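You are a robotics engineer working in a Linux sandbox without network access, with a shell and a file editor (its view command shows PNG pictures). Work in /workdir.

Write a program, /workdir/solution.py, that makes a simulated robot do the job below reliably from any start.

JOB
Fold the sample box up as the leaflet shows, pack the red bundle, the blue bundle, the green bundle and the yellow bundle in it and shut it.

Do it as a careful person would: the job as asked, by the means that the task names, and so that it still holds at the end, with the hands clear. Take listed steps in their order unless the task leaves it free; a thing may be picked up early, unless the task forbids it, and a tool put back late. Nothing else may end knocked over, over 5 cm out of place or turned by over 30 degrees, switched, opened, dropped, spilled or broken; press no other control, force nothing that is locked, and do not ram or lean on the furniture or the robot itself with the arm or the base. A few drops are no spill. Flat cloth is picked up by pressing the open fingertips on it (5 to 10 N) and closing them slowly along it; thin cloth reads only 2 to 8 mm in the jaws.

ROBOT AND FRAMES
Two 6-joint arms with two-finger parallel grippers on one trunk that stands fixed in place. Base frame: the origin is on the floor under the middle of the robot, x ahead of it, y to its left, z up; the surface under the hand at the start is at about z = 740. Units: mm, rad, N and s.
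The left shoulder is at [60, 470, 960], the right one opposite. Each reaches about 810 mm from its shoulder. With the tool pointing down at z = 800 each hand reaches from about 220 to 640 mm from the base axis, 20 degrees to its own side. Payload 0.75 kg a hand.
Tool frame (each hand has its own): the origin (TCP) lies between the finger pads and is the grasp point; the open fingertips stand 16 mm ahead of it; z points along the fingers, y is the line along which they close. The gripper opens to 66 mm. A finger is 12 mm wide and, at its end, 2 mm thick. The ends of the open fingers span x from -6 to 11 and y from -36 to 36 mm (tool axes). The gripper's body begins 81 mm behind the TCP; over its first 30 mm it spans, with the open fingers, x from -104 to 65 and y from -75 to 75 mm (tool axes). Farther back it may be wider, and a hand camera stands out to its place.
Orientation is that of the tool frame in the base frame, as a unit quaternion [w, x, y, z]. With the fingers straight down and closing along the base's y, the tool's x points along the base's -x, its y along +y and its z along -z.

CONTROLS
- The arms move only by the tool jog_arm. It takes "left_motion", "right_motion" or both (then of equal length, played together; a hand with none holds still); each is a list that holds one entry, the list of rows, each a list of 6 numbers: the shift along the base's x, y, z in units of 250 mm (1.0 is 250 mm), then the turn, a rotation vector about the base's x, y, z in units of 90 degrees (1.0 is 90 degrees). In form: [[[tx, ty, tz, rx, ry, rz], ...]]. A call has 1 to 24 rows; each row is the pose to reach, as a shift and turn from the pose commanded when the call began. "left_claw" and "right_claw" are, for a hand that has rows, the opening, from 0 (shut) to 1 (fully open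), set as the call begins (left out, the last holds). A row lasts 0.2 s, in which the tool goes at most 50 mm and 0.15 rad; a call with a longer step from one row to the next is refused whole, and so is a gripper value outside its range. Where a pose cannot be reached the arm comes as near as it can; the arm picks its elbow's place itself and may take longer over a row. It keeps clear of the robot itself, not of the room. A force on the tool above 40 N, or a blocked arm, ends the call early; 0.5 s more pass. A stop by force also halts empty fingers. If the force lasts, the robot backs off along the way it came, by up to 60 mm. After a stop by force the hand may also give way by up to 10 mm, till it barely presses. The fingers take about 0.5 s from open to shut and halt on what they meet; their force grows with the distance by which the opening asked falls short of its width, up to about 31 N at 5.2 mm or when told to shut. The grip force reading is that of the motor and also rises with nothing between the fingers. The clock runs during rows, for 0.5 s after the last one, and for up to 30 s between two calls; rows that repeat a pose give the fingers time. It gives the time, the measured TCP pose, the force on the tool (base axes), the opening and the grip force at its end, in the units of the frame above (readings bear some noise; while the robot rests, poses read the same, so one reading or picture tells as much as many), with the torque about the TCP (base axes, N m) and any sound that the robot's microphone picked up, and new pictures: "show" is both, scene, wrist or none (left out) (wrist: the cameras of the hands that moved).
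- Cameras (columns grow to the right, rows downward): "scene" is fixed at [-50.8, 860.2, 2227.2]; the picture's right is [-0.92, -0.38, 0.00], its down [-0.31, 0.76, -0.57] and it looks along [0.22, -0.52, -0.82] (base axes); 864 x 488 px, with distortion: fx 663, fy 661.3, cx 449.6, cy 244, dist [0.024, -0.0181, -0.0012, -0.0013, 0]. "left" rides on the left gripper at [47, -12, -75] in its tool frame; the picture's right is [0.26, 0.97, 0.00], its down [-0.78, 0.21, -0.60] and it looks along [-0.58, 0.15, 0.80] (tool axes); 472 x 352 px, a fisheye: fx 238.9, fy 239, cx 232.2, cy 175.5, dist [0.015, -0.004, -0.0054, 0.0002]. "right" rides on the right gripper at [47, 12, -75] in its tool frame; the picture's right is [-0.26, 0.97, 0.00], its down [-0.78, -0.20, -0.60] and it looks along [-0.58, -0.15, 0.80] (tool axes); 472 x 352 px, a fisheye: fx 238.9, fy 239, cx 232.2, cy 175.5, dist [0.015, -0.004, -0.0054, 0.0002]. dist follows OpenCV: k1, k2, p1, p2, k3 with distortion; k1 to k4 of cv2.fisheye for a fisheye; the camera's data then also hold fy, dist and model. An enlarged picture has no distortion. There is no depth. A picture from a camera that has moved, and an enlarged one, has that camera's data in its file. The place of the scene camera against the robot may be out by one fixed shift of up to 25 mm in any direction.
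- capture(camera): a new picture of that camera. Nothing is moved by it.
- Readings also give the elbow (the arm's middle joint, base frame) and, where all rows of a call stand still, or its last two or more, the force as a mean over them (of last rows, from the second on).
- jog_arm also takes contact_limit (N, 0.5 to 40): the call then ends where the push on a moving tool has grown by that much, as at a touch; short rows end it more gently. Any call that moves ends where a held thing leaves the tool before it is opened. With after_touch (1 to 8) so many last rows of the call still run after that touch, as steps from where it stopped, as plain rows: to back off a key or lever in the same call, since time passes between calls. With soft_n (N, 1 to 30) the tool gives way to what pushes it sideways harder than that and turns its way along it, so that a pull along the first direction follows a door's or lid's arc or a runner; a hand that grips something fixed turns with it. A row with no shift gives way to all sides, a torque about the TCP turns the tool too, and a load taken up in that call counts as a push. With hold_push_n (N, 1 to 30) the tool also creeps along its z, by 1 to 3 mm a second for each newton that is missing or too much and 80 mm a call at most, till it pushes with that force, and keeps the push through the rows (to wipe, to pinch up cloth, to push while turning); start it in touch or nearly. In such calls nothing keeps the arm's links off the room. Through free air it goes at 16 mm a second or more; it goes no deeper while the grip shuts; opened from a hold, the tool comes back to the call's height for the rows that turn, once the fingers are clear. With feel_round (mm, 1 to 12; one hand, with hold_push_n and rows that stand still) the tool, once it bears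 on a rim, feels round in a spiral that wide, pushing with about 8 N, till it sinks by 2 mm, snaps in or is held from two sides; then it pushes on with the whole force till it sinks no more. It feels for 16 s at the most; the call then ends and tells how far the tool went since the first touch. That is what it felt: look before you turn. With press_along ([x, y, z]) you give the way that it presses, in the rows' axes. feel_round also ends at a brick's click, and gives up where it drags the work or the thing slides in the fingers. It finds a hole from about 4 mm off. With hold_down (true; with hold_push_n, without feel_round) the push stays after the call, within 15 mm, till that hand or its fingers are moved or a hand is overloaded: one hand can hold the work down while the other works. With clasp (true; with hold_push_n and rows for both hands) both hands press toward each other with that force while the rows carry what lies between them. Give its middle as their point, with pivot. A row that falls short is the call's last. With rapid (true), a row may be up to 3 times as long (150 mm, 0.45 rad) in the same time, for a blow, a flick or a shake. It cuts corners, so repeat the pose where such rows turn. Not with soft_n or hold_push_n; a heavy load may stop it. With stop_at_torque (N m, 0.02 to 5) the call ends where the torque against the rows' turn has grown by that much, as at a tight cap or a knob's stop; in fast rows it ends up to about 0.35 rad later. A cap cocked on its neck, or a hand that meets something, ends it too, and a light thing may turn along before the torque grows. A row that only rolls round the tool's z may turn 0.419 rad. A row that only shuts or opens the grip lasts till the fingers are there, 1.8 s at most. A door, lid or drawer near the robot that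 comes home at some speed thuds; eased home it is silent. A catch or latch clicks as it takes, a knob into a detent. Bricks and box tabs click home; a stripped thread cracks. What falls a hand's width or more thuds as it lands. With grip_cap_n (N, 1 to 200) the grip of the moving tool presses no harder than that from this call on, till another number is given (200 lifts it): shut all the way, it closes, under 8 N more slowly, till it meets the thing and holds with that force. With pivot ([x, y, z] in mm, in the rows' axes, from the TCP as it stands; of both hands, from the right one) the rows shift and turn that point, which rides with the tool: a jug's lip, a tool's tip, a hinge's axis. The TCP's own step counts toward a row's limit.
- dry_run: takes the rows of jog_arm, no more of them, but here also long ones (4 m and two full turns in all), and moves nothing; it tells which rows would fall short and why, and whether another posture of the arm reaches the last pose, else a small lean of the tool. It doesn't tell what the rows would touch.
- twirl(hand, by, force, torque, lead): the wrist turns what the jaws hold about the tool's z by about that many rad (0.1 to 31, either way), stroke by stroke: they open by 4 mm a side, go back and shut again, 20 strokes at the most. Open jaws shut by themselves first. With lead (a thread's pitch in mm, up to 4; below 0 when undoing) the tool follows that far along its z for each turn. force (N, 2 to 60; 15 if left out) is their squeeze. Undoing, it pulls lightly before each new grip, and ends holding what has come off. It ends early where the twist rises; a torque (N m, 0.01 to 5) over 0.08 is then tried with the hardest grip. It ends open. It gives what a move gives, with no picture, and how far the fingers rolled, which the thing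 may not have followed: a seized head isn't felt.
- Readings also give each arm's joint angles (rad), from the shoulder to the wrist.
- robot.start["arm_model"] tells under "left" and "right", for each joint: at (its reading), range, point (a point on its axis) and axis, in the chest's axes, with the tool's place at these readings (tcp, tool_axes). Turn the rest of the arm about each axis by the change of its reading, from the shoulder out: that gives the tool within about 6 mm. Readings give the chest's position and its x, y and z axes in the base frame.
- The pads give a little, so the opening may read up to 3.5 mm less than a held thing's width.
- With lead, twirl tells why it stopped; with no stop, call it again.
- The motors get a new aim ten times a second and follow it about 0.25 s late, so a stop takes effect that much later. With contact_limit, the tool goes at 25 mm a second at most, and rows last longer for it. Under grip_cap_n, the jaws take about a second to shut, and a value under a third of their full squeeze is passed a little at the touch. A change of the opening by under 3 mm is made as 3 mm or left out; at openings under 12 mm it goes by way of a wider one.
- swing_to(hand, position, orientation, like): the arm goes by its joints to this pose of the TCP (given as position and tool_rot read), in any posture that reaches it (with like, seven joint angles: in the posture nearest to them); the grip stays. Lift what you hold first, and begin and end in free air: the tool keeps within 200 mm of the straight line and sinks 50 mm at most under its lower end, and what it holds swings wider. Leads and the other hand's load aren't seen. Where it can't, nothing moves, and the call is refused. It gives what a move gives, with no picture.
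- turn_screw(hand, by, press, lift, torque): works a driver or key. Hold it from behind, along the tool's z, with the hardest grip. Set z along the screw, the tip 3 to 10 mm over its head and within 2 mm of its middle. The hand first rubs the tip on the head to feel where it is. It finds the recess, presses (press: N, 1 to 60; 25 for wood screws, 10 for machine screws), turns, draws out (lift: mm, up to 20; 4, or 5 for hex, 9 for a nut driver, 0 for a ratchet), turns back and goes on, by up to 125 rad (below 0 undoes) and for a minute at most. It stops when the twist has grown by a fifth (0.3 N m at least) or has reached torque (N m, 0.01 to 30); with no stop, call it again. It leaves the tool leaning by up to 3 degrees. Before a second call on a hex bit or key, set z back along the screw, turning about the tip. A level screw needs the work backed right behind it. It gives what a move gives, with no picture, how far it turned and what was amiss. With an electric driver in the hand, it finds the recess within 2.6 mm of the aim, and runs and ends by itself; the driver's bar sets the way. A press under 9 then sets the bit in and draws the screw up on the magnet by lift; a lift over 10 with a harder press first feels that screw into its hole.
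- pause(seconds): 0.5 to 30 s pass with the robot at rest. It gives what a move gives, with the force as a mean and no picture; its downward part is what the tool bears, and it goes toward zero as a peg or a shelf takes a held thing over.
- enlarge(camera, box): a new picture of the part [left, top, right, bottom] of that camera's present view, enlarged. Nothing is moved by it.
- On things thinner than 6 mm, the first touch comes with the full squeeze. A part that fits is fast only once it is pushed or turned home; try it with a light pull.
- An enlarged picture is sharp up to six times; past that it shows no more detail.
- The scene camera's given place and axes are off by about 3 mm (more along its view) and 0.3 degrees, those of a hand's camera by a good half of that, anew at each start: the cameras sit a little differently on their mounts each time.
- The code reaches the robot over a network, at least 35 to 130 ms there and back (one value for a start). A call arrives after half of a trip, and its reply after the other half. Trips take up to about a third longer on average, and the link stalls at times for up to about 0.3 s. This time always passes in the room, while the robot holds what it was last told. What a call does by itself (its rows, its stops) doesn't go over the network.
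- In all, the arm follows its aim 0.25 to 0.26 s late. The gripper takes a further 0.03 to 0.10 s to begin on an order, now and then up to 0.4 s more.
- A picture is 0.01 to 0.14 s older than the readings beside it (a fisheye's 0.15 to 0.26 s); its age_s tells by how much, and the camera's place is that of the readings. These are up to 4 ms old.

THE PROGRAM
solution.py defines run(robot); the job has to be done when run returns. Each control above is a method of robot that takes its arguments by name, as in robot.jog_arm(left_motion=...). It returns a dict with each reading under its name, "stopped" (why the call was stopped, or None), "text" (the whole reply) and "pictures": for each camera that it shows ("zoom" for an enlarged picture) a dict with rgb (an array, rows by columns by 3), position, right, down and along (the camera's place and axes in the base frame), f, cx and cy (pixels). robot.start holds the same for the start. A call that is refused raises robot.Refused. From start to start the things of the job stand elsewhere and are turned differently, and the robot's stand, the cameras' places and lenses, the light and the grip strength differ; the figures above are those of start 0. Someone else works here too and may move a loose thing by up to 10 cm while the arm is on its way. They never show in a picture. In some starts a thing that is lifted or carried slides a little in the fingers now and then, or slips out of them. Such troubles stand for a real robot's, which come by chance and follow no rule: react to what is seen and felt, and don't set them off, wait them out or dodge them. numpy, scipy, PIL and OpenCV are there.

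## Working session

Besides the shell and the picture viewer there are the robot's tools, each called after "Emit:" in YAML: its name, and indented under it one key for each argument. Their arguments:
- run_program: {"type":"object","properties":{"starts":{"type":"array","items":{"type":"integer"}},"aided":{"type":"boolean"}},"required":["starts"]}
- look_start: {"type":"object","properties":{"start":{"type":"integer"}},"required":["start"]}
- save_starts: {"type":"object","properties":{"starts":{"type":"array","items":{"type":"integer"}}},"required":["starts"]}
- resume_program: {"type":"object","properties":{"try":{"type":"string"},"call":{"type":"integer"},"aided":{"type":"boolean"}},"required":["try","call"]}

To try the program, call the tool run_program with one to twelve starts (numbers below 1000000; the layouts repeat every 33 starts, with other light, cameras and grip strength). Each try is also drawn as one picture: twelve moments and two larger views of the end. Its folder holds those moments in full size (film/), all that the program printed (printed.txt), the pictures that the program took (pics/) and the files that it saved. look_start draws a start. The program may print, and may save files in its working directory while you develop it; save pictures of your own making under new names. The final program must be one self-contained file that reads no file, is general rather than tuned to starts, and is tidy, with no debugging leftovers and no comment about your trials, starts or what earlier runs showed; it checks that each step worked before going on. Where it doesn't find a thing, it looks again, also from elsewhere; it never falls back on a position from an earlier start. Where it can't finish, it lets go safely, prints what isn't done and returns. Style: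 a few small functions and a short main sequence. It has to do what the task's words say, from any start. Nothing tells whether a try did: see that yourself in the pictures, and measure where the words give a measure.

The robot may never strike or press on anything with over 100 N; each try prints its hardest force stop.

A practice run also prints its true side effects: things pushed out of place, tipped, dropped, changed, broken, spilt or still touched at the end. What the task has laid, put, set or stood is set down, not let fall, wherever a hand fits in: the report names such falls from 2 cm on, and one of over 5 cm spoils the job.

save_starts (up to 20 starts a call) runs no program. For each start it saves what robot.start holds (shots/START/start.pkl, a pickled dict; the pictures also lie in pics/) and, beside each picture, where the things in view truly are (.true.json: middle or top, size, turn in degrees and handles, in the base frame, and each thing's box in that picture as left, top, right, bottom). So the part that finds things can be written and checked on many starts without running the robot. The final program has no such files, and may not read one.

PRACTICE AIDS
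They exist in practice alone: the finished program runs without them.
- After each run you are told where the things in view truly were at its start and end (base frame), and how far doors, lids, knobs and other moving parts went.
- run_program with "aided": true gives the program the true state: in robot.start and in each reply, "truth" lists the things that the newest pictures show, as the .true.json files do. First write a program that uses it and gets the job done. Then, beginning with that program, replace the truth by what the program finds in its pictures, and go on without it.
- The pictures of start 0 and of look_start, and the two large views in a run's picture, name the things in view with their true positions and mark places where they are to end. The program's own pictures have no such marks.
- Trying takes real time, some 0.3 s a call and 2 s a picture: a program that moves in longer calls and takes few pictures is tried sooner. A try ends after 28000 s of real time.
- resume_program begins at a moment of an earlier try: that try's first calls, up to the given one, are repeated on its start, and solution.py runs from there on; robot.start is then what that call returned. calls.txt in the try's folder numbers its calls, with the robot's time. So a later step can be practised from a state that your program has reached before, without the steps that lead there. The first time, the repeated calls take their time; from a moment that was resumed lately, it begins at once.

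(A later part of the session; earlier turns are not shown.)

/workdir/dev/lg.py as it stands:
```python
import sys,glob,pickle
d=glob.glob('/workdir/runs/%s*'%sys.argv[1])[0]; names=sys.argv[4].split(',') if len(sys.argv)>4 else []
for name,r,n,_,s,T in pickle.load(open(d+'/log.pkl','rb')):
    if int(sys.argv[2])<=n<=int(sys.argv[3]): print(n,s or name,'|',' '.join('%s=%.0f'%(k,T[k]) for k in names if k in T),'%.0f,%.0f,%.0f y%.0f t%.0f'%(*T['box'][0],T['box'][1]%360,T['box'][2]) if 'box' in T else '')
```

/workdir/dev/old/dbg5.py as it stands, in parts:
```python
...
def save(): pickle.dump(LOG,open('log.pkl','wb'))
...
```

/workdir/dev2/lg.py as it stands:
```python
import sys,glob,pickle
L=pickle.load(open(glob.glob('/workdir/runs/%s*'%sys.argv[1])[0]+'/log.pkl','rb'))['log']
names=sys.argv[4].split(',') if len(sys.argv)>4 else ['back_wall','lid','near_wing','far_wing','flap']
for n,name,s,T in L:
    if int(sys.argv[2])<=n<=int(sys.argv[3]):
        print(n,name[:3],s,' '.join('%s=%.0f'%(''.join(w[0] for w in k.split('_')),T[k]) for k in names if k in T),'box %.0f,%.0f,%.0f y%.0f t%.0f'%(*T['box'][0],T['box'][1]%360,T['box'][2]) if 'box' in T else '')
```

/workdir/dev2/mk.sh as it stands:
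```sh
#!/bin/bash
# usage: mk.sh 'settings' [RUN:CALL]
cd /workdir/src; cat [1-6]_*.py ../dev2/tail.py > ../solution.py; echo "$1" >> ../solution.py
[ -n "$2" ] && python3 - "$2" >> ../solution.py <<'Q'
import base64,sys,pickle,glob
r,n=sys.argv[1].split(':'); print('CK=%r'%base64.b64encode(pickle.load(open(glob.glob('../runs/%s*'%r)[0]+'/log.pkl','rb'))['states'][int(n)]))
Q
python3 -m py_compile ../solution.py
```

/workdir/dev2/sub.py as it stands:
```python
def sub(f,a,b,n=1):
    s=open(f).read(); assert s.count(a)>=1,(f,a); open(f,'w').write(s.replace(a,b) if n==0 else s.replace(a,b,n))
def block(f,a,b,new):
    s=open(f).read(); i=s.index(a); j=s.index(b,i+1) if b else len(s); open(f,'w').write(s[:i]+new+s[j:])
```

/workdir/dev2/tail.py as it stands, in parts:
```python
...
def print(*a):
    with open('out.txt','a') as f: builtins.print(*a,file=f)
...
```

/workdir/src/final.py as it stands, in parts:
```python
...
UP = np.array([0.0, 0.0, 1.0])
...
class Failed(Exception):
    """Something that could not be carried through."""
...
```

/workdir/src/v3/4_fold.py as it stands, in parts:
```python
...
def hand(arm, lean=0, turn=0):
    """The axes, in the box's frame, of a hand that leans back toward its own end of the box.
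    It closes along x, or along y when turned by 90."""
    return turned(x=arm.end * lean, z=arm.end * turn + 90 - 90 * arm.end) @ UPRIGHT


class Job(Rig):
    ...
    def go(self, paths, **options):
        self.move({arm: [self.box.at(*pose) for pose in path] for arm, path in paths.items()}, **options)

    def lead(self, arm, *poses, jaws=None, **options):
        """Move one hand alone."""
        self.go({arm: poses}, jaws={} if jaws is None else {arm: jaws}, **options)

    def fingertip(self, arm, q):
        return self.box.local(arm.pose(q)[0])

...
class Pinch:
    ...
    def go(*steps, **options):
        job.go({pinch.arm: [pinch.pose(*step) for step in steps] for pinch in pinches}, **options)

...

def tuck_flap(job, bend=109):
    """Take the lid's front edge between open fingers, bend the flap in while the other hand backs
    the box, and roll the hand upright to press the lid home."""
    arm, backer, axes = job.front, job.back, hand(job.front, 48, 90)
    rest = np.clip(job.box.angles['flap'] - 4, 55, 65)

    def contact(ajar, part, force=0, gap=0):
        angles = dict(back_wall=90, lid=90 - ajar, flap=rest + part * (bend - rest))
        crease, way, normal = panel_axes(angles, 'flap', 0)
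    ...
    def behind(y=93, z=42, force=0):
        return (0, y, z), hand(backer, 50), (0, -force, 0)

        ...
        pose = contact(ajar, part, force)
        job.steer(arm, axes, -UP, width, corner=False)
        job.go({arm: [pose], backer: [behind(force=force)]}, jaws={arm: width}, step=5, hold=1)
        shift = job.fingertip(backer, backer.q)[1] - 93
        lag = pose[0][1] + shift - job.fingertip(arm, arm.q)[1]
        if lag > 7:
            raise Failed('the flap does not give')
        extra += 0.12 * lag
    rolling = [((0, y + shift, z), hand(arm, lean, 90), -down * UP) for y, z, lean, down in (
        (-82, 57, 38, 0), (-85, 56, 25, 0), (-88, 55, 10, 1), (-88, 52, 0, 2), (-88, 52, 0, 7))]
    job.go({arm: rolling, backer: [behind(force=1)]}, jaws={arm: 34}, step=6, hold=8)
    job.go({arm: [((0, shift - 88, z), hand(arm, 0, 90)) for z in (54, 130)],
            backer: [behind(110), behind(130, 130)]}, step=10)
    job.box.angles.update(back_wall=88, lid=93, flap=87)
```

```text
truly, at the end (base frame, mm): sample box wall top middle [393.0, 111.0, 791.0], turned to 88.0 degrees (shut 90.0, open 0.0); sample box lid flap middle [393.0, 103.0, 770.0], turned to 87.3 degrees (shut 90.0, open 0.0); sample box front wall middle [393.0, 114.0, 766.0], turned to 89.4 degrees (shut 90.0, open 0.0); sample box inner wall middle [393.0, 107.0, 767.0], turned to 91.2 degrees (shut 90.0, open 0.0); sample box back wall middle [396.0, -70.0, 766.0], turned to 87.7 degrees (shut 90.0, open 0.0); sample box lid middle [395.0, 15.0, 790.0], turned to 92.3 degrees (shut 90.0, open 0.0); sample box right side middle [298.0, 21.0, 766.0], turned to 89.2 degrees (shut 90.0, open 0.0); sample box left side middle [491.0, 24.0, 766.0], turned to 89.8 degrees (shut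 90.0, open 0.0)
truly, parts that move: sample box right lid wing turns from 90 (shut) to 0 (open) degrees: 0 at the start, 0 to 162.3 on the way, 93.9 at the end; sample box right back ear turns from 90 (shut) to 0 (open) degrees: 0 at the start, -48.6 to 166.4 on the way, 91.7 at the end; sample box lid turns from 90 (shut) to 0 (open) degrees: 0 at the start, -1.7 to 92.3 on the way, 92.3 at the end; sample box back wall turns from 90 (shut) to 0 (open) degrees: -0 at the start, -0 to 90.5 on the way, 87.7 at the end; sample box right front ear turns from 90 (shut) to 0 (open) degrees: -0 at the start, -48.6 to 150.9 on the way, 89.6 at the end; sample box right side turns from 90 (shut) to 0 (open) degrees: 0 at the start, 0 to 152 on the way, 89.2 at the end; sample box lid flap turns from 90 (shut) to 0 (open) degrees: 0 at the start, 0 to 115.1 on the way, 87.3 at the end; sample box front wall turns from 90 (shut) to 0 (open) degrees: -0 at the start, -0.1 to 90.5 on the way, 89.4 at the end
Trouble in trying to fold the front wall: stopped in row 4 (left hand): the held thing left the tool; the commanded pose is now the measured one
The box is folded, packed and shut.

start 1049: the program ran to its end; ended at 1064 s after 480 calls; force stops 0; side effects: none; picture: runs/080_start1049/film.png
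truly, at the start (base frame, mm): sample box middle [428.0, 68.0, 741.0], turned 159.0 degrees; bundle middle [380.0, 432.0, 752.0], turned 104.0 degrees; sample box inside top [427.0, 66.0, 743.0], turned 159.0 degrees; bundle middle [563.0, 348.0, 752.0], turned 173.0 degrees; bundle middle [443.0, -382.0, 752.0], turned -5.0 degrees; bundle middle [506.0, -268.0, 752.0], turned -55.0 degrees; sample box right front ear middle [358.0, 221.0, 741.0], turned to -0.0 degrees (shut 90.0, open 0.0); sample box lid middle [346.0, -144.0, 741.0], turned to -0.0 degrees (shut 90.0, open 0.0); sample box right side middle [315.0, 112.0, 741.0], turned to 0.0 degrees (shut 90.0, open 0.0); sample box front wall middle [470.0, 176.0, 741.0], turned to -0.0 degrees (shut 90.0, open 0.0); sample box wall top middle [480.0, 202.0, 741.0], turned to -0.0 degrees (shut 90.0, open 0.0); sample box right lid wing middle [241.0, -107.0, 741.0], turned to 0.0 degrees (shut 90.0, open 0.0); sample box inner wall middle [490.0, 228.0, 741.0], turned to -0.0 degrees (shut 90.0, open 0.0); sample box lid flap middle [307.0, -243.0, 741.0], turned to 0.0 degrees (shut 90.0, open 0.0); sample box back wall middle [386.0, -40.0, 741.0], turned to -0.0 degrees (shut 90.0, open 0.0); sample box left lid wing middle [448.0, -187.0, 741.0], turned to 0.0 degrees (shut 90.0, open 0.0)
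truly, at the end (base frame, mm): sample box middle [392.0, 16.0, 741.0], turned -180.0 degrees; sample box wall top middle [392.0, 105.0, 791.0], turned to 88.3 degrees (shut 90.0, open 0.0); sample box lid flap middle [392.0, 96.0, 770.0], turned to 87.3 degrees (shut 90.0, open 0.0); sample box front wall middle [392.0, 108.0, 766.0], turned to 89.4 degrees (shut 90.0, open 0.0); sample box back wall middle [392.0, -76.0, 766.0], turned to 87.7 degrees (shut 90.0, open 0.0); sample box inner wall middle [392.0, 101.0, 767.0], turned to 90.9 degrees (shut 90.0, open 0.0); sample box lid middle [392.0, 9.0, 790.0], turned to 92.4 degrees (shut 90.0, open 0.0); sample box right side middle [296.0, 16.0, 766.0], turned to 89.9 degrees (shut 90.0, open 0.0); sample box left side middle [489.0, 16.0, 766.0], turned to 89.9 degrees (shut 90.0, open 0.0)
truly, parts that move: sample box right front ear turns from 90 (shut) to 0 (open) degrees: -0 at the start, -63.5 to 151.5 on the way, 89.6 at the end; sample box lid turns from 90 (shut) to 0 (open) degrees: -0 at the start, -1.1 to 92.4 on the way, 92.4 at the end; sample box right side turns from 90 (shut) to 0 (open) degrees: 0 at the start, 0 to 156.2 on the way, 89.9 at the end; sample box front wall turns from 90 (shut) to 0 (open) degrees: -0 at the start, -0.1 to 90.5 on the way, 89.4 at the end; sample box wall top turns from 90 (shut) to 0 (open) degrees: -0 at the start, -0.2 to 97.2 on the way, 88.3 at the end; sample box right lid wing turns from 90 (shut) to 0 (open) degrees: 0 at the start, 0 to 167.4 on the way, 97.3 at the end; sample box inner wall turns from 90 (shut) to 0 (open) degrees: -0 at the start, -0 to 109.7 on the way, 90.9 at the end; sample box lid flap turns from 90 (shut) to 0 (open) degrees: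 0 at the start, 0 to 117.7 on the way, 87.3 at the end
The box is folded, packed and shut.

start 1050: the program ran to its end; ended at 1055 s after 474 calls; force stops 0; side effects: none; picture: runs/080_start1050/film.png
truly, at the start (base frame, mm): sample box middle [340.0, 50.0, 741.0], turned 148.0 degrees; bundle middle [283.0, 355.0, 752.0], turned 78.0 degrees; sample box inside top [339.0, 49.0, 743.0], turned 148.0 degrees; bundle middle [450.0, 348.0, 752.0], turned -40.0 degrees; bundle middle [324.0, -416.0, 752.0], turned 85.0 degrees; bundle middle [500.0, -326.0, 752.0], turned -46.0 degrees; sample box left back ear middle [383.0, -112.0, 741.0], turned to 0.0 degrees (shut 90.0, open 0.0); sample box left lid wing middle [314.0, -204.0, 741.0], turned to 0.0 degrees (shut 90.0, open 0.0); sample box back wall middle [279.0, -49.0, 741.0], turned to -0.0 degrees (shut 90.0, open 0.0); sample box lid middle [221.0, -144.0, 741.0], turned to 0.0 degrees (shut 90.0, open 0.0); sample box left side middle [444.0, -13.0, 741.0], turned to 0.0 degrees (shut 90.0, open 0.0); sample box front wall middle [401.0, 149.0, 741.0], turned to -0.0 degrees (shut 90.0, open 0.0); sample box right side middle [237.0, 114.0, 741.0], turned to 0.0 degrees (shut 90.0, open 0.0); sample box right front ear middle [299.0, 214.0, 741.0], turned to -0.0 degrees (shut 90.0, open 0.0); sample box wall top middle [416.0, 173.0, 741.0], turned to -0.0 degrees (shut 90.0, open 0.0); sample box inner wall middle [430.0, 196.0, 741.0], turned to 0.0 degrees (shut 90.0, open 0.0)
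truly, at the end (base frame, mm): sample box wall top middle [387.0, 102.0, 791.0], turned to 89.2 degrees (shut 90.0, open 0.0); sample box lid flap middle [387.0, 94.0, 770.0], turned to 87.1 degrees (shut 90.0, open 0.0); sample box front wall middle [387.0, 105.0, 766.0], turned to 89.4 degrees (shut 90.0, open 0.0); sample box inner wall middle [387.0, 98.0, 767.0], turned to 89.9 degrees (shut 90.0, open 0.0); sample box back wall middle [390.0, -79.0, 766.0], turned to 87.5 degrees (shut 90.0, open 0.0); sample box lid middle [388.0, 6.0, 790.0], turned to 92.6 degrees (shut 90.0, open 0.0); sample box right lid wing middle [297.0, 8.0, 771.0], turned to 94.0 degrees (shut 90.0, open 0.0); sample box right side middle [292.0, 12.0, 766.0], turned to 90.4 degrees (shut 90.0, open 0.0); sample box left side middle [485.0, 15.0, 766.0], turned to 90.0 degrees (shut 90.0, open 0.0); leaflet middle [704.0, -90.0, 873.0], turned -93.0 degrees
truly, parts that move: sample box left back ear turns from 90 (shut) to 0 (open) degrees: 0 at the start, -74.7 to 156.1 on the way, 89.4 at the end; sample box left lid wing turns from 90 (shut) to 0 (open) degrees: 0 at the start, 0 to 170.8 on the way, 99.4 at the end; sample box back wall turns from 90 (shut) to 0 (open) degrees: -0 at the start, -0 to 90.5 on the way, 87.5 at the end; sample box lid turns from 90 (shut) to 0 (open) degrees: 0 at the start, -1.1 to 92.6 on the way, 92.6 at the end; sample box left side turns from 90 (shut) to 0 (open) degrees: 0 at the start, 0 to 159.8 on the way, 90 at the end; sample box front wall turns from 90 (shut) to 0 (open) degrees: -0 at the start, -0.1 to 90.5 on the way, 89.4 at the end; sample box right side turns from 90 (shut) to 0 (open) degrees: 0 at the start, 0 to 156.5 on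 the way, 90.4 at the end; sample box right front ear turns from 90 (shut) to 0 (open) degrees: -0 at the start, -64.4 to 152 on the way, 89.6 at the end
The box is folded, packed and shut.

start 1052: the program ran to its end; ended at 1037 s after 465 calls; force stops 0; side effects: none; picture: runs/080_start1052/film.png
truly, at the start (base frame, mm): sample box middle [388.0, 42.0, 741.0], turned 175.0 degrees; bundle middle [365.0, 311.0, 752.0], turned 124.0 degrees; sample box inside top [388.0, 40.0, 743.0], turned 175.0 degrees; bundle middle [532.0, 305.0, 752.0], turned -94.0 degrees; bundle middle [293.0, -379.0, 752.0], turned 122.0 degrees; bundle middle [426.0, -461.0, 752.0], turned 101.0 degrees; sample box right side middle [268.0, 53.0, 741.0], turned to 0.0 degrees (shut 90.0, open 0.0); sample box front wall middle [399.0, 158.0, 741.0], turned to -0.0 degrees (shut 90.0, open 0.0); sample box right front ear middle [278.0, 170.0, 741.0], turned to -0.0 degrees (shut 90.0, open 0.0); sample box wall top middle [401.0, 185.0, 741.0], turned to -0.0 degrees (shut 90.0, open 0.0); sample box lid middle [368.0, -185.0, 741.0], turned to 0.0 degrees (shut 90.0, open 0.0); sample box right lid wing middle [257.0, -178.0, 741.0], turned to 0.0 degrees (shut 90.0, open 0.0); sample box inner wall middle [404.0, 213.0, 741.0], turned to 0.0 degrees (shut 90.0, open 0.0); sample box back wall middle [378.0, -74.0, 741.0], turned to -0.0 degrees (shut 90.0, open 0.0); sample box right back ear middle [258.0, -63.0, 741.0], turned to 0.0 degrees (shut 90.0, open 0.0); sample box left side middle [509.0, 31.0, 741.0], turned to 0.0 degrees (shut 90.0, open 0.0)
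truly, at the end (base frame, mm): sample box wall top middle [389.0, 110.0, 791.0], turned to 87.6 degrees (shut 90.0, open 0.0); sample box lid flap middle [389.0, 101.0, 770.0], turned to 87.4 degrees (shut 90.0, open 0.0); sample box front wall middle [389.0, 113.0, 766.0], turned to 89.4 degrees (shut 90.0, open 0.0); sample box inner wall middle [389.0, 106.0, 767.0], turned to 91.6 degrees (shut 90.0, open 0.0); sample box back wall middle [390.0, -72.0, 766.0], turned to 87.7 degrees (shut 90.0, open 0.0); sample box lid middle [389.0, 14.0, 790.0], turned to 92.3 degrees (shut 90.0, open 0.0); sample box right side middle [293.0, 21.0, 766.0], turned to 89.9 degrees (shut 90.0, open 0.0); sample box left side middle [486.0, 21.0, 766.0], turned to 90.0 degrees (shut 90.0, open 0.0); leaflet middle [745.0, 23.0, 873.0], turned -93.0 degrees
truly, parts that move: sample box right side turns from 90 (shut) to 0 (open) degrees: 0 at the start, 0 to 154.7 on the way, 89.9 at the end; sample box front wall turns from 90 (shut) to 0 (open) degrees: -0 at the start, -0.1 to 90.5 on the way, 89.4 at the end; sample box right front ear turns from 90 (shut) to 0 (open) degrees: -0 at the start, -58.3 to 151.4 on the way, 89.6 at the end; sample box wall top turns from 90 (shut) to 0 (open) degrees: -0 at the start, -0.2 to 97.3 on the way, 87.6 at the end; sample box lid turns from 90 (shut) to 0 (open) degrees: 0 at the start, -1.1 to 92.3 on the way, 92.3 at the end; sample box right lid wing turns from 90 (shut) to 0 (open) degrees: 0 at the start, 0 to 166.7 on the way, 96.7 at the end; sample box inner wall turns from 90 (shut) to 0 (open) degrees: 0 at the start, 0 to 109.6 on the way, 91.6 at the end; sample box back wall turns from 90 (shut) to 0 (open) degrees: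 -0 at the start, -0 to 90.5 on the way, 87.7 at the end
The box is folded, packed and shut.

start 1053: the program ran to its end; ended at 1030 s after 452 calls; force stops 0; side effects: none; picture: runs/080_start1053/film.png
truly, at the start (base frame, mm): sample box middle [330.0, 2.0, 741.0], turned 179.0 degrees; bundle middle [267.0, 312.0, 752.0], turned 57.0 degrees; sample box inside top [330.0, 0.0, 743.0], turned 179.0 degrees; bundle middle [405.0, 328.0, 752.0], turned 146.0 degrees; bundle middle [306.0, -521.0, 752.0], turned 42.0 degrees; bundle middle [515.0, -380.0, 752.0], turned 104.0 degrees; sample box front wall middle [331.0, 118.0, 741.0], turned to -0.0 degrees (shut 90.0, open 0.0); sample box wall top middle [332.0, 146.0, 741.0], turned to -0.0 degrees (shut 90.0, open 0.0); sample box inner wall middle [332.0, 174.0, 741.0], turned to 0.0 degrees (shut 90.0, open 0.0); sample box left front ear middle [452.0, 118.0, 741.0], turned to -0.0 degrees (shut 90.0, open 0.0); sample box right front ear middle [210.0, 121.0, 741.0], turned to -0.0 degrees (shut 90.0, open 0.0); sample box left side middle [451.0, 1.0, 741.0], turned to 0.0 degrees (shut 90.0, open 0.0); sample box right side middle [209.0, 3.0, 741.0], turned to 0.0 degrees (shut 90.0, open 0.0); sample box back wall middle [329.0, -114.0, 741.0], turned to -0.0 degrees (shut 90.0, open 0.0); sample box lid middle [328.0, -225.0, 741.0], turned to 0.0 degrees (shut 90.0, open 0.0); sample box left back ear middle [450.0, -115.0, 741.0], turned to 0.0 degrees (shut 90.0, open 0.0)
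truly, at the end (base frame, mm): sample box wall top middle [384.0, 100.0, 791.0], turned to 88.0 degrees (shut 90.0, open 0.0); sample box lid flap middle [383.0, 92.0, 771.0], turned to 87.1 degrees (shut 90.0, open 0.0); sample box front wall middle [384.0, 104.0, 766.0], turned to 89.4 degrees (shut 90.0, open 0.0); sample box inner wall middle [383.0, 97.0, 767.0], turned to 91.3 degrees (shut 90.0, open 0.0); sample box back wall middle [380.0, -81.0, 766.0], turned to 87.5 degrees (shut 90.0, open 0.0); sample box lid middle [382.0, 5.0, 791.0], turned to 92.4 degrees (shut 90.0, open 0.0); sample box right lid wing middle [292.0, 10.0, 772.0], turned to 95.0 degrees (shut 90.0, open 0.0); sample box right side middle [286.0, 13.0, 766.0], turned to 90.0 degrees (shut 90.0, open 0.0); sample box left side middle [478.0, 10.0, 766.0], turned to 90.1 degrees (shut 90.0, open 0.0); leaflet middle [729.0, -144.0, 873.0], turned -97.0 degrees
truly, parts that move: sample box front wall turns from 90 (shut) to 0 (open) degrees: -0 at the start, -0.1 to 90.5 on the way, 89.4 at the end; sample box wall top turns from 90 (shut) to 0 (open) degrees: -0 at the start, -0.3 to 97.8 on the way, 88 at the end; sample box inner wall turns from 90 (shut) to 0 (open) degrees: 0 at the start, 0 to 108.5 on the way, 91.3 at the end; sample box left front ear turns from 90 (shut) to 0 (open) degrees: -0 at the start, -74 to 151.2 on the way, 89.6 at the end; sample box right front ear turns from 90 (shut) to 0 (open) degrees: -0 at the start, -59.2 to 152.5 on the way, 89.6 at the end; sample box left side turns from 90 (shut) to 0 (open) degrees: 0 at the start, 0 to 159.5 on the way, 90.1 at the end; sample box right side turns from 90 (shut) to 0 (open) degrees: 0 at the start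, 0 to 155 on the way, 90 at the end; sample box back wall turns from 90 (shut) to 0 (open) degrees: -0 at the start, -0 to 90.5 on the way, 87.5 at the end
The box is folded, packed and shut.

start 1054: the program ran to its end; ended at 1121 s after 497 calls; force stops 0; side effects: none; picture: runs/080_start1054/film.png
truly, at the start (base frame, mm): sample box middle [351.0, 131.0, 741.0], turned -171.0 degrees; bundle middle [371.0, 448.0, 752.0], turned 124.0 degrees; sample box inside top [351.0, 129.0, 743.0], turned -171.0 degrees; bundle middle [548.0, 362.0, 752.0], turned -114.0 degrees; bundle middle [423.0, -363.0, 752.0], turned -124.0 degrees; bundle middle [313.0, -405.0, 752.0], turned 142.0 degrees; sample box lid middle [386.0, -94.0, 741.0], turned to 0.0 degrees (shut 90.0, open 0.0); sample box right lid wing middle [277.0, -114.0, 741.0], turned to 0.0 degrees (shut 90.0, open 0.0); sample box back wall middle [369.0, 16.0, 741.0], turned to -0.0 degrees (shut 90.0, open 0.0); sample box right back ear middle [249.0, -2.0, 741.0], turned to 0.0 degrees (shut 90.0, open 0.0); sample box front wall middle [333.0, 245.0, 741.0], turned to -0.0 degrees (shut 90.0, open 0.0); sample box lid flap middle [403.0, -199.0, 741.0], turned to 0.0 degrees (shut 90.0, open 0.0); sample box wall top middle [329.0, 273.0, 741.0], turned to -0.0 degrees (shut 90.0, open 0.0); sample box left lid wing middle [496.0, -80.0, 741.0], turned to 0.0 degrees (shut 90.0, open 0.0); sample box left front ear middle [452.0, 265.0, 741.0], turned to -0.0 degrees (shut 90.0, open 0.0); sample box inner wall middle [324.0, 300.0, 741.0], turned to 0.0 degrees (shut 90.0, open 0.0)
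truly, at the end (base frame, mm): sample box wall top middle [385.0, 103.0, 791.0], turned to 88.9 degrees (shut 90.0, open 0.0); sample box lid flap middle [385.0, 94.0, 770.0], turned to 87.3 degrees (shut 90.0, open 0.0); sample box front wall middle [385.0, 106.0, 766.0], turned to 89.4 degrees (shut 90.0, open 0.0); sample box inner wall middle [385.0, 99.0, 767.0], turned to 90.2 degrees (shut 90.0, open 0.0); sample box back wall middle [385.0, -79.0, 766.0], turned to 87.6 degrees (shut 90.0, open 0.0); sample box lid middle [385.0, 7.0, 791.0], turned to 92.3 degrees (shut 90.0, open 0.0); sample box right lid wing middle [295.0, 10.0, 771.0], turned to 95.2 degrees (shut 90.0, open 0.0); sample box right side middle [289.0, 14.0, 766.0], turned to 90.6 degrees (shut 90.0, open 0.0); sample box left side middle [481.0, 14.0, 766.0], turned to 90.0 degrees (shut 90.0, open 0.0); leaflet middle [712.0, 44.0, 873.0], turned -86.0 degrees
truly, parts that move: sample box lid turns from 90 (shut) to 0 (open) degrees: 0 at the start, -1.1 to 92.3 on the way, 92.3 at the end; sample box right lid wing turns from 90 (shut) to 0 (open) degrees: 0 at the start, 0 to 164.4 on the way, 95.2 at the end; sample box back wall turns from 90 (shut) to 0 (open) degrees: -0 at the start, -0 to 90.5 on the way, 87.6 at the end; sample box right back ear turns from 90 (shut) to 0 (open) degrees: 0 at the start, -64.5 to 165 on the way, 91.9 at the end; sample box front wall turns from 90 (shut) to 0 (open) degrees: -0 at the start, -0.1 to 90.5 on the way, 89.4 at the end; sample box lid flap turns from 90 (shut) to 0 (open) degrees: 0 at the start, 0 to 118.4 on the way, 87.3 at the end; sample box wall top turns from 90 (shut) to 0 (open) degrees: -0 at the start, -0.2 to 97.7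 on the way, 88.9 at the end; sample box left lid wing turns from 90 (shut) to 0 (open) degrees: 0 at the start, 0 to 170.7 on the way, 99 at the end
Trouble in trying to start the creases: stopped in row 5 (right hand): the held thing left the tool; the commanded pose is now the measured one
The box is folded, packed and shut.
```

```bash
cd /workdir; cmp solution.py src/final.py && echo same; tail -32 runs/080_start1045/calls.txt | tr '\n' ';'; echo; python3 - <<'Q'
import glob,os
from PIL import Image, ImageDraw
sheet=Image.new('RGB',(1500,800))
for c,d in enumerate(['runs/080_start1045','runs/079_start1033','runs/080_start1046']):
    L=sorted(glob.glob(d+'/pics/*_left.png'))
    a=Image.open(L[-1]).convert('RGB').crop((160,20,360,180)).resize((500,400),Image.LANCZOS)
    b=Image.open(L[-3]).convert('RGB').crop((160,40,360,200)).resize((500,400),Image.LANCZOS)
    ImageDraw.Draw(a).text((5,5),d[5:],fill='yellow')
    sheet.paste(a,(500*c,0)); sheet.paste(b,(500*c,400))
sheet.save('/tmp/lid.png')
Q
python3 dev2/lg.py 078_start1026 530 538 back_wall,lid,flap | cut -c1-170; for r in 077_start1024 077_start1025 077_start1027 077_start1028 077_start1029 077_start1030 078_start1027 078_start1051 078_start1084; do python3 dev2/lg.py $r 400 600 back_wall,lid | tail -5 | head -1 | cut -c1-130; done
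```

```text
same
455 1035.7 s jog_arm;456 1037.2 s jog_arm;457 1039.2 s jog_arm;458 1043.8 s jog_arm;459 1045.6 s jog_arm;460 1048.8 s jog_arm;461 1049.8 s jog_arm;462 1051.4 s jog_arm;463 1054.0 s jog_arm;464 1059.4 s jog_arm;465 1060.8 s jog_arm;466 1066.2 s jog_arm;467 1067.1 s jog_arm;468 1068.9 s jog_arm;469 1069.9 s jog_arm;470 1071.0 s jog_arm;471 1073.6 s jog_arm;472 1074.8 s jog_arm;473 1075.9 s jog_arm;474 1077.1 s jog_arm;475 1078.3 s jog_arm;476 1079.4 s jog_arm;477 1080.4 s jog_arm;478 1081.4 s jog_arm;479 1082.5 s jog_arm;480 1084.2 s jog_arm;481 1085.7 s jog_arm;482 1090.3 s jog_arm;483 1093.3 s jog_arm;484 1095.5 s jog_arm;485 1100.1 s jog_arm;486 1101.8 s jog_arm;
530 jog l -5,-76,79 e -5,0,0 F 3,-6,5 w31  r -1,92,41 e -1,-1,-1 F 3,5,4 w50   bw=90 l=71 f=106 box 393,11,741 y179 t0
531 jog l -4,-76,75 e -4,-1,-0 F 5,-8,5 w28  r -1,92,41 e -1,-1,-1 F 2,5,4 w50   bw=90 l=72 f=110 box 393,11,741 y179 t0
532 jog l -5,-75,73 e -5,0,1 F -0,-5,6 w28  r -1,92,41 e -1,-1,-1 F 2,5,2 w50   bw=90 l=73 f=112 box 393,11,741 y179 t0
533 jog l -4,-76,67 e -4,-1,1 F -1,-3,4 w29  r -1,92,41 e -1,-1,-1 F 2,4,3 w50   bw=90 l=75 f=111 box 393,11,741 y179 t0
534 jog l -3,-78,59 e -3,-2,-2 F -2,-1,4 w29  r -1,92,41 e -1,-1,-1 F 3,4,3 w50   bw=90 l=78 f=109 box 392,11,741 y179 t0
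535 jog l -3,-79,55 e -3,-3,-2 F -1,-3,6 w28  r -1,92,41 e -1,-1,-1 F 2,4,4 w50   bw=90 l=80 f=108 box 392,11,741 y179 t0
536 jog l -1,-89,51 e -1,1,-1 F 5,-6,11 w34  r -1,91,41 e -1,-2,-1 F 3,3,3 w50   bw=89 l=91 f=89 box 392,12,741 y179 t0
537 jog l -0,-89,127 e -0,1,-3 F -0,0,-5 w34  r 2,129,128 e 2,-1,-2 F -6,-4,-5 w50   bw=88 l=92 f=87 box 392,12,741 y179 t0
538 jog l -2,-74,257 e 0,1,-2 F 11,-12,-6 w34  r 1,131,259 e 1,-0,1 F 0,0,-6 w50   bw=88 l=92 f=87 box 392,12,741 y179 t0
508 jog l -0,-90,51 e -0,-1,-1 F 2,-3,13 w34  r -1,91,40 e -1,-2,-2 F 5,5,5 w50   bw=88 l=92 box 384,16,741 y180 t0
480 jog l 2,-91,50 e 2,-2,-2 F 3,-3,10 w34  r 1,91,39 e 1,-2,-3 F 3,4,1 w50   bw=88 l=93 box 397,18,741 y180 t0
497 jog l 1,-89,52 e 1,-0,0 F 7,-8,12 w34  r 1,90,40 e 1,-3,-2 F 0,2,2 w50   bw=89 l=91 box 401,15,741 y180 t0
504 jog l -0,-88,51 e -1,-1,-1 F 5,-6,10 w34  r -0,92,41 e -0,-1,-1 F 3,4,3 w50   bw=89 l=91 box 403,12,741 y179 t0
468 jog l 1,-89,50 e 1,-0,-2 F 5,-8,11 w34  r -0,91,39 e -0,-2,-3 F -0,2,2 w50   bw=88 l=92 box 397,15,741 y179 t0
533 jog l -0,-90,51 e -0,-1,-1 F 4,-5,12 w34  r -0,91,41 e -0,-2,-1 F -0,1,-0 w50   bw=88 l=92 box 383,6,741 y179 t0
478 jog l 0,-88,52 e 0,0,0 F 4,-5,11 w34  r -2,91,40 e -2,-2,-2 F -0,1,2 w50   bw=87 l=92 box 398,15,741 y179 t0
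497 jog l -1,90,42 e -1,-3,0 F 3,3,3 w50  r -1,-92,51 e -1,-2,-1 F 4,-4,10 w35   bw=88 l=92 box 386,-15,741 y0 t0
480 jog l 1,90,40 e 1,-3,-2 F 4,5,2 w50  r -1,-92,50 e -1,-2,-2 F 6,-7,9 w34   bw=88 l=93 box 387,-16,741 y0 t0
```

View /tmp/lid.png

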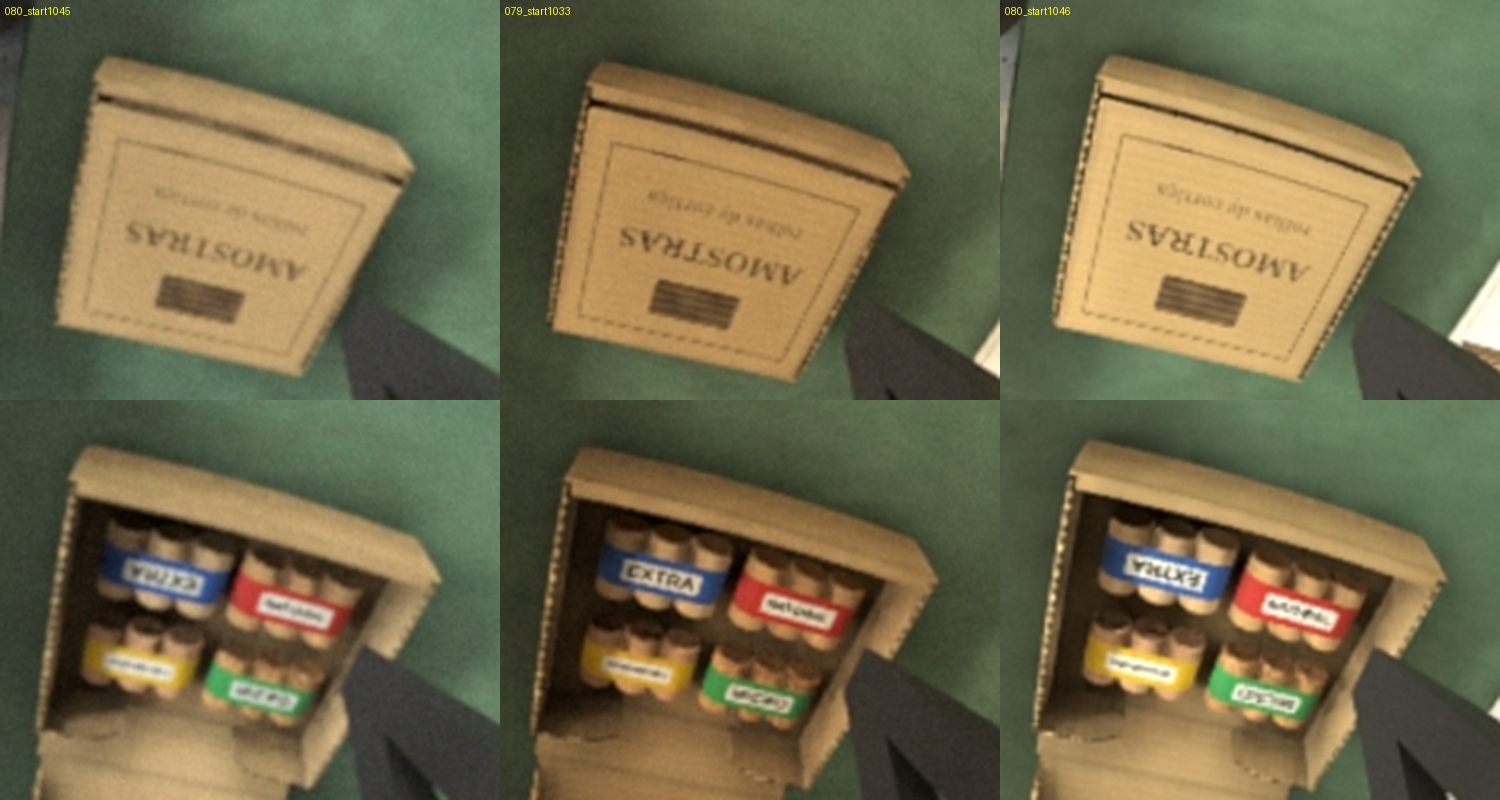

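```bash
cd /workdir/src; python3 - <<'Q'
import sys; sys.path.insert(0,'../dev2')
from sub import *
f='4_fold.py'
block(f,'    rolling = [((0, y + shift, z)',None,'''    rolling = [((0, y + shift, z), hand(arm, lean, 90), -down * UP) for y, z, lean, down in (
        (-82, 57, 38, 0), (-85, 56, 25, 0), (-88, 55, 10, 1), (-88, 52, 0, 2))]
    job.go({arm: rolling, backer: [behind(force=1)]}, jaws={arm: 34}, step=6)
    press_lid(job, *rolling[-1][:2])
    job.go({arm: [((0, shift - 88, z), hand(arm, 0, 90)) for z in (54, 130)],
            backer: [behind(110), behind(130, 130)]}, step=10)
    job.box.angles.update(back_wall=88, lid=93, flap=87)


''')
sub(f,'def tuck_flap(','''def press_lid(job, point, axes):
    """Press on the lid's front edge, ever harder, until the fingertip is down at that point."""
    arm = job.front
    for down in (7, 10, 13, 16, 19):
        job.lead(arm, (point, axes, -down * UP), hold=8)
        gap = job.fingertip(arm, arm.q)[2] - point[2]
        if gap < 0.5:
            return
    if gap > 6:
        raise Failed('the lid does not go home')


def tuck_flap(''')
Q
cd ../dev2; ./mk.sh '
def press_lid(job, point, axes):
    for down in (7, 10, 13, 16, 19):
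        job.lead(job.front, (point, axes, -down * UP), hold=8, show="wrist")
        T=truth(job); print("   PRESS",down,"z %.1f F %.0f"%(job.fingertip(job.front,job.front.q)[2],job.front.support),[T.get(k) for k in ("back_wall","lid","flap")],T.get("lid@"))
'
```

```text
(no output)
```

Emit:
run_program:
  starts: [1045,1033,1035]
  aided: true

```text
start 1045: the program ran to its end; ended at 1066 s after 474 calls; force stops 0; side effects: none; picture: runs/081_start1045/film.png
truly, at the start (base frame, mm): sample box middle [466.0, 53.0, 741.0], turned -178.0 degrees; bundle middle [357.0, 374.0, 752.0], turned 55.0 degrees; sample box inside top [466.0, 51.0, 743.0], turned -178.0 degrees; bundle middle [468.0, 373.0, 752.0], turned -111.0 degrees; bundle middle [384.0, -366.0, 752.0], turned 105.0 degrees; bundle middle [566.0, -363.0, 752.0], turned 108.0 degrees; sample box right back ear middle [350.0, -68.0, 741.0], turned to 0.0 degrees (shut 90.0, open 0.0); sample box right lid wing middle [365.0, -183.0, 741.0], turned to 0.0 degrees (shut 90.0, open 0.0); sample box right front ear middle [340.0, 165.0, 741.0], turned to -0.0 degrees (shut 90.0, open 0.0); sample box back wall middle [471.0, -64.0, 741.0], turned to -0.0 degrees (shut 90.0, open 0.0); sample box right side middle [345.0, 47.0, 741.0], turned to 0.0 degrees (shut 90.0, open 0.0); sample box lid middle [476.0, -175.0, 741.0], turned to 0.0 degrees (shut 90.0, open 0.0); sample box front wall middle [461.0, 169.0, 741.0], turned to -0.0 degrees (shut 90.0, open 0.0); sample box wall top middle [459.0, 197.0, 741.0], turned to -0.0 degrees (shut 90.0, open 0.0); sample box inner wall middle [458.0, 224.0, 741.0], turned to 0.0 degrees (shut 90.0, open 0.0); sample box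 lid flap middle [480.0, -281.0, 741.0], turned to 0.0 degrees (shut 90.0, open 0.0)
truly, at the end (base frame, mm): sample box wall top middle [387.0, 104.0, 791.0], turned to 89.8 degrees (shut 90.0, open 0.0); sample box lid flap middle [387.0, 96.0, 770.0], turned to 86.0 degrees (shut 90.0, open 0.0); sample box front wall middle [387.0, 107.0, 766.0], turned to 89.5 degrees (shut 90.0, open 0.0); sample box inner wall middle [387.0, 101.0, 766.0], turned to 90.5 degrees (shut 90.0, open 0.0); sample box back wall middle [388.0, -77.0, 766.0], turned to 87.5 degrees (shut 90.0, open 0.0); sample box lid middle [388.0, 8.0, 790.0], turned to 92.5 degrees (shut 90.0, open 0.0); sample box right side middle [292.0, 15.0, 766.0], turned to 91.5 degrees (shut 90.0, open 0.0); sample box left side middle [484.0, 16.0, 766.0], turned to 90.0 degrees (shut 90.0, open 0.0); leaflet middle [793.0, 10.0, 873.0], turned -89.0 degrees
truly, parts that move: sample box right back ear turns from 90 (shut) to 0 (open) degrees: 0 at the start, -72.1 to 164.8 on the way, 91.4 at the end; sample box right lid wing turns from 90 (shut) to 0 (open) degrees: 0 at the start, 0 to 164.5 on the way, 95.3 at the end; sample box right front ear turns from 90 (shut) to 0 (open) degrees: -0 at the start, -72.1 to 153.7 on the way, 89.6 at the end; sample box back wall turns from 90 (shut) to 0 (open) degrees: -0 at the start, -0 to 90.5 on the way, 87.5 at the end; sample box right side turns from 90 (shut) to 0 (open) degrees: 0 at the start, 0 to 158.9 on the way, 91.5 at the end; sample box lid turns from 90 (shut) to 0 (open) degrees: 0 at the start, -1.1 to 92.5 on the way, 92.5 at the end; sample box front wall turns from 90 (shut) to 0 (open) degrees: -0 at the start, -0.1 to 90.5 on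 the way, 89.5 at the end; sample box wall top turns from 90 (shut) to 0 (open) degrees: -0 at the start, -0.2 to 97.7 on the way, 89.8 at the end
ok 474

start 1033: the program ran to its end; ended at 1062 s after 475 calls; force stops 0; side effects: none; picture: runs/081_start1033/film.png
truly, at the start (base frame, mm): sample box middle [443.0, 116.0, 741.0], turned -179.0 degrees; bundle middle [328.0, 359.0, 752.0], turned 4.0 degrees; sample box inside top [443.0, 114.0, 743.0], turned -179.0 degrees; bundle middle [439.0, 422.0, 752.0], turned 55.0 degrees; bundle middle [312.0, -268.0, 752.0], turned -19.0 degrees; bundle middle [539.0, -316.0, 752.0], turned 130.0 degrees; sample box inner wall middle [439.0, 288.0, 741.0], turned to 0.0 degrees (shut 90.0, open 0.0); sample box right lid wing middle [338.0, -117.0, 741.0], turned to 0.0 degrees (shut 90.0, open 0.0); sample box wall top middle [440.0, 260.0, 741.0], turned to -0.0 degrees (shut 90.0, open 0.0); sample box front wall middle [441.0, 232.0, 741.0], turned to -0.0 degrees (shut 90.0, open 0.0); sample box right front ear middle [320.0, 231.0, 741.0], turned to -0.0 degrees (shut 90.0, open 0.0); sample box lid middle [449.0, -111.0, 741.0], turned to 0.0 degrees (shut 90.0, open 0.0); sample box right back ear middle [325.0, -3.0, 741.0], turned to 0.0 degrees (shut 90.0, open 0.0); sample box lid flap middle [452.0, -218.0, 741.0], turned to 0.0 degrees (shut 90.0, open 0.0); sample box left front ear middle [562.0, 236.0, 741.0], turned to -0.0 degrees (shut 90.0, open 0.0); sample box back wall middle [446.0, 0.0, 741.0], turned to -0.0 degrees (shut 90.0, open 0.0)
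truly, at the end (base frame, mm): sample box wall top middle [397.0, 111.0, 790.0], turned to 90.7 degrees (shut 90.0, open 0.0); sample box lid flap middle [397.0, 103.0, 770.0], turned to 85.7 degrees (shut 90.0, open 0.0); sample box front wall middle [397.0, 114.0, 766.0], turned to 89.5 degrees (shut 90.0, open 0.0); sample box inner wall middle [397.0, 107.0, 766.0], turned to 89.7 degrees (shut 90.0, open 0.0); sample box back wall middle [395.0, -71.0, 766.0], turned to 87.5 degrees (shut 90.0, open 0.0); sample box lid middle [396.0, 15.0, 790.0], turned to 92.7 degrees (shut 90.0, open 0.0); sample box right lid wing middle [306.0, 19.0, 771.0], turned to 95.8 degrees (shut 90.0, open 0.0); sample box right side middle [300.0, 23.0, 766.0], turned to 89.9 degrees (shut 90.0, open 0.0); sample box left side middle [493.0, 21.0, 766.0], turned to 90.3 degrees (shut 90.0, open 0.0); leaflet middle [757.0, -3.0, 873.0], turned -87.0 degrees
truly, parts that move: sample box inner wall turns from 90 (shut) to 0 (open) degrees: 0 at the start, 0 to 109.6 on the way, 89.7 at the end; sample box right lid wing turns from 90 (shut) to 0 (open) degrees: 0 at the start, 0 to 165 on the way, 95.8 at the end; sample box wall top turns from 90 (shut) to 0 (open) degrees: -0 at the start, -0.2 to 97.5 on the way, 90.7 at the end; sample box front wall turns from 90 (shut) to 0 (open) degrees: -0 at the start, -0.1 to 90.5 on the way, 89.5 at the end; sample box right front ear turns from 90 (shut) to 0 (open) degrees: -0 at the start, -46 to 149.3 on the way, 89.6 at the end; sample box lid turns from 90 (shut) to 0 (open) degrees: 0 at the start, -1.4 to 92.7 on the way, 92.7 at the end; sample box right back ear turns from 90 (shut) to 0 (open) degrees: 0 at the start, -46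 to 163.2 on the way, 89.8 at the end; sample box lid flap turns from 90 (shut) to 0 (open) degrees: 0 at the start, 0 to 113.5 on the way, 85.7 at the end
ok 475

start 1035: the program ran to its end; ended at 1095 s after 485 calls; force stops 0; side effects: none; picture: runs/081_start1035/film.png
truly, at the start (base frame, mm): sample box middle [389.0, 82.0, 741.0], turned 149.0 degrees; bundle middle [499.0, 467.0, 752.0], turned -89.0 degrees; sample box inside top [388.0, 80.0, 743.0], turned 149.0 degrees; bundle middle [366.0, 373.0, 752.0], turned 28.0 degrees; bundle middle [635.0, -416.0, 752.0], turned 157.0 degrees; bundle middle [418.0, -364.0, 752.0], turned -75.0 degrees; sample box lid middle [272.0, -113.0, 741.0], turned to -0.0 degrees (shut 90.0, open 0.0); sample box left lid wing middle [366.0, -173.0, 741.0], turned to 0.0 degrees (shut 90.0, open 0.0); sample box back wall middle [329.0, -18.0, 741.0], turned to -0.0 degrees (shut 90.0, open 0.0); sample box left back ear middle [433.0, -80.0, 741.0], turned to 0.0 degrees (shut 90.0, open 0.0); sample box right front ear middle [346.0, 245.0, 741.0], turned to -0.0 degrees (shut 90.0, open 0.0); sample box front wall middle [449.0, 182.0, 741.0], turned to -0.0 degrees (shut 90.0, open 0.0); sample box lid flap middle [217.0, -204.0, 741.0], turned to 0.0 degrees (shut 90.0, open 0.0); sample box wall top middle [463.0, 205.0, 741.0], turned to -0.0 degrees (shut 90.0, open 0.0); sample box right side middle [285.0, 144.0, 741.0], turned to 0.0 degrees (shut 90.0, open 0.0); sample box inner wall middle [477.0, 229.0, 741.0], turned to -0.0 degrees (shut 90.0, open 0.0)
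truly, at the end (base frame, mm): sample box wall top middle [387.0, 101.0, 791.0], turned to 88.1 degrees (shut 90.0, open 0.0); sample box back wall middle [387.0, -80.0, 766.0], turned to 87.5 degrees (shut 90.0, open 0.0); sample box lid flap middle [387.0, 93.0, 769.0], turned to 86.8 degrees (shut 90.0, open 0.0); sample box front wall middle [387.0, 105.0, 766.0], turned to 89.4 degrees (shut 90.0, open 0.0); sample box inner wall middle [387.0, 97.0, 767.0], turned to 91.1 degrees (shut 90.0, open 0.0); sample box lid middle [387.0, 6.0, 790.0], turned to 92.9 degrees (shut 90.0, open 0.0); sample box right lid wing middle [296.0, 9.0, 771.0], turned to 94.2 degrees (shut 90.0, open 0.0); sample box left side middle [483.0, 12.0, 766.0], turned to 90.2 degrees (shut 90.0, open 0.0); sample box right side middle [290.0, 13.0, 766.0], turned to 90.1 degrees (shut 90.0, open 0.0); leaflet middle [743.0, 6.0, 873.0], turned -97.0 degrees
truly, parts that move: sample box lid turns from 90 (shut) to 0 (open) degrees: -0 at the start, -1.1 to 92.9 on the way, 92.9 at the end; sample box left lid wing turns from 90 (shut) to 0 (open) degrees: 0 at the start, 0 to 165.9 on the way, 95.9 at the end; sample box back wall turns from 90 (shut) to 0 (open) degrees: -0 at the start, -0 to 90.6 on the way, 87.5 at the end; sample box left back ear turns from 90 (shut) to 0 (open) degrees: 0 at the start, -75.5 to 160 on the way, 89.4 at the end; sample box right front ear turns from 90 (shut) to 0 (open) degrees: -0 at the start, -59 to 151.2 on the way, 89.6 at the end; sample box front wall turns from 90 (shut) to 0 (open) degrees: -0 at the start, -0.1 to 90.5 on the way, 89.4 at the end; sample box lid flap turns from 90 (shut) to 0 (open) degrees: 0 at the start, 0 to 111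 on the way, 86.8 at the end; sample box wall top turns from 90 (shut) to 0 (open) degrees: -0 at the start, -0.2 to 97.3 on the way, 88.1 at the end
ok 485
```

```bash
cd /workdir; for d in runs/081_*; do echo $d; sed -n '/STEP shut/,$p' $d/out.txt | cut -c1-160; done
```

```text
runs/081_start1033
STEP shut the box 443
   PRESS 7 z 52.2 F 12 [88.5, 91.5, 88.4] [396.0, 16.0, 790.0]
   PRESS 10 z 52.2 F 16 [88.6, 91.5, 88.4] [396.0, 16.0, 790.0]
   PRESS 13 z 51.5 F 19 [88.6, 91.5, 88.4] [396.0, 16.0, 790.0]
   PRESS 16 z 51.4 F 24 [88.6, 91.5, 88.4] [396.0, 16.0, 790.0]
   PRESS 19 z 51.2 F 28 [88.6, 91.5, 87.1] [396.0, 17.0, 790.0]
   look 475 391,25,179.4 d(-5.3,3.4,0.4) back_wall=85/88 lid=89/93
runs/081_start1035
STEP shut the box 453
   PRESS 7 z 50.5 F 10 [87.5, 92.8, 86.9] [387.0, 6.0, 790.0]
   PRESS 10 z 50.0 F 14 [87.5, 92.8, 86.9] [387.0, 6.0, 790.0]
   PRESS 13 z 49.9 F 16 [87.5, 92.8, 86.9] [387.0, 6.0, 790.0]
   PRESS 16 z 49.9 F 21 [87.5, 92.8, 86.9] [387.0, 6.0, 790.0]
   PRESS 19 z 49.4 F 23 [87.6, 92.8, 86.9] [387.0, 6.0, 790.0]
   look 485 387,20,180.5 d(-0.1,7.4,0.5) back_wall=86/88 lid=88/93 flap=59/87
runs/081_start1045
STEP shut the box 442
   PRESS 7 z 51.4 F 12 [89.6, 90.3, 89.8] [388.0, 10.0, 791.0]
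   PRESS 10 z 51.9 F 14 [89.7, 90.3, 89.8] [388.0, 10.0, 791.0]
   PRESS 13 z 51.9 F 19 [89.5, 90.5, 89.6] [388.0, 10.0, 791.0]
   PRESS 16 z 51.2 F 21 [89.5, 90.5, 89.5] [388.0, 10.0, 790.0]
   PRESS 19 z 51.2 F 24 [89.5, 90.5, 88.5] [388.0, 10.0, 790.0]
   look 474 386,15,180.1 d(-2.1,-0.0,-0.9) back_wall=85/88 lid=89/92 far_front_ear=83/90 far_back_ear=84/90
```

```bash
cd /workdir; cat > solution.py <<'Q'
def show(tag, r):
    T = {t['name'][11:]: (t.get('now'), t['centre'][2]) for t in r.get('truth', []) if t['name'][11:] in ('lid', 'back wall', 'lid flap')}
    print(tag, r['left_position'], r['left_contact_force'], r['left_gripper_width'], T)
def run(robot):
    show('start', robot.start)
    for k in range(4):
        row = [0, 0, -5 / 250, 0, 0, 0]
        show(k, robot.jog_arm(left_motion=[[row] * 8], show='both'))
    up = [[0, 0, z / 250, 0, 0, 0] for z in (15, 30, 50, 80, 110)]
    show('up', robot.jog_arm(left_motion=[up], right_motion=[[[0, -z / 250, z / 500, 0, 0, 0] for z in (10, 20, 30, 40, 50)]], show='both'))
Q
```

```text
(no output)
```

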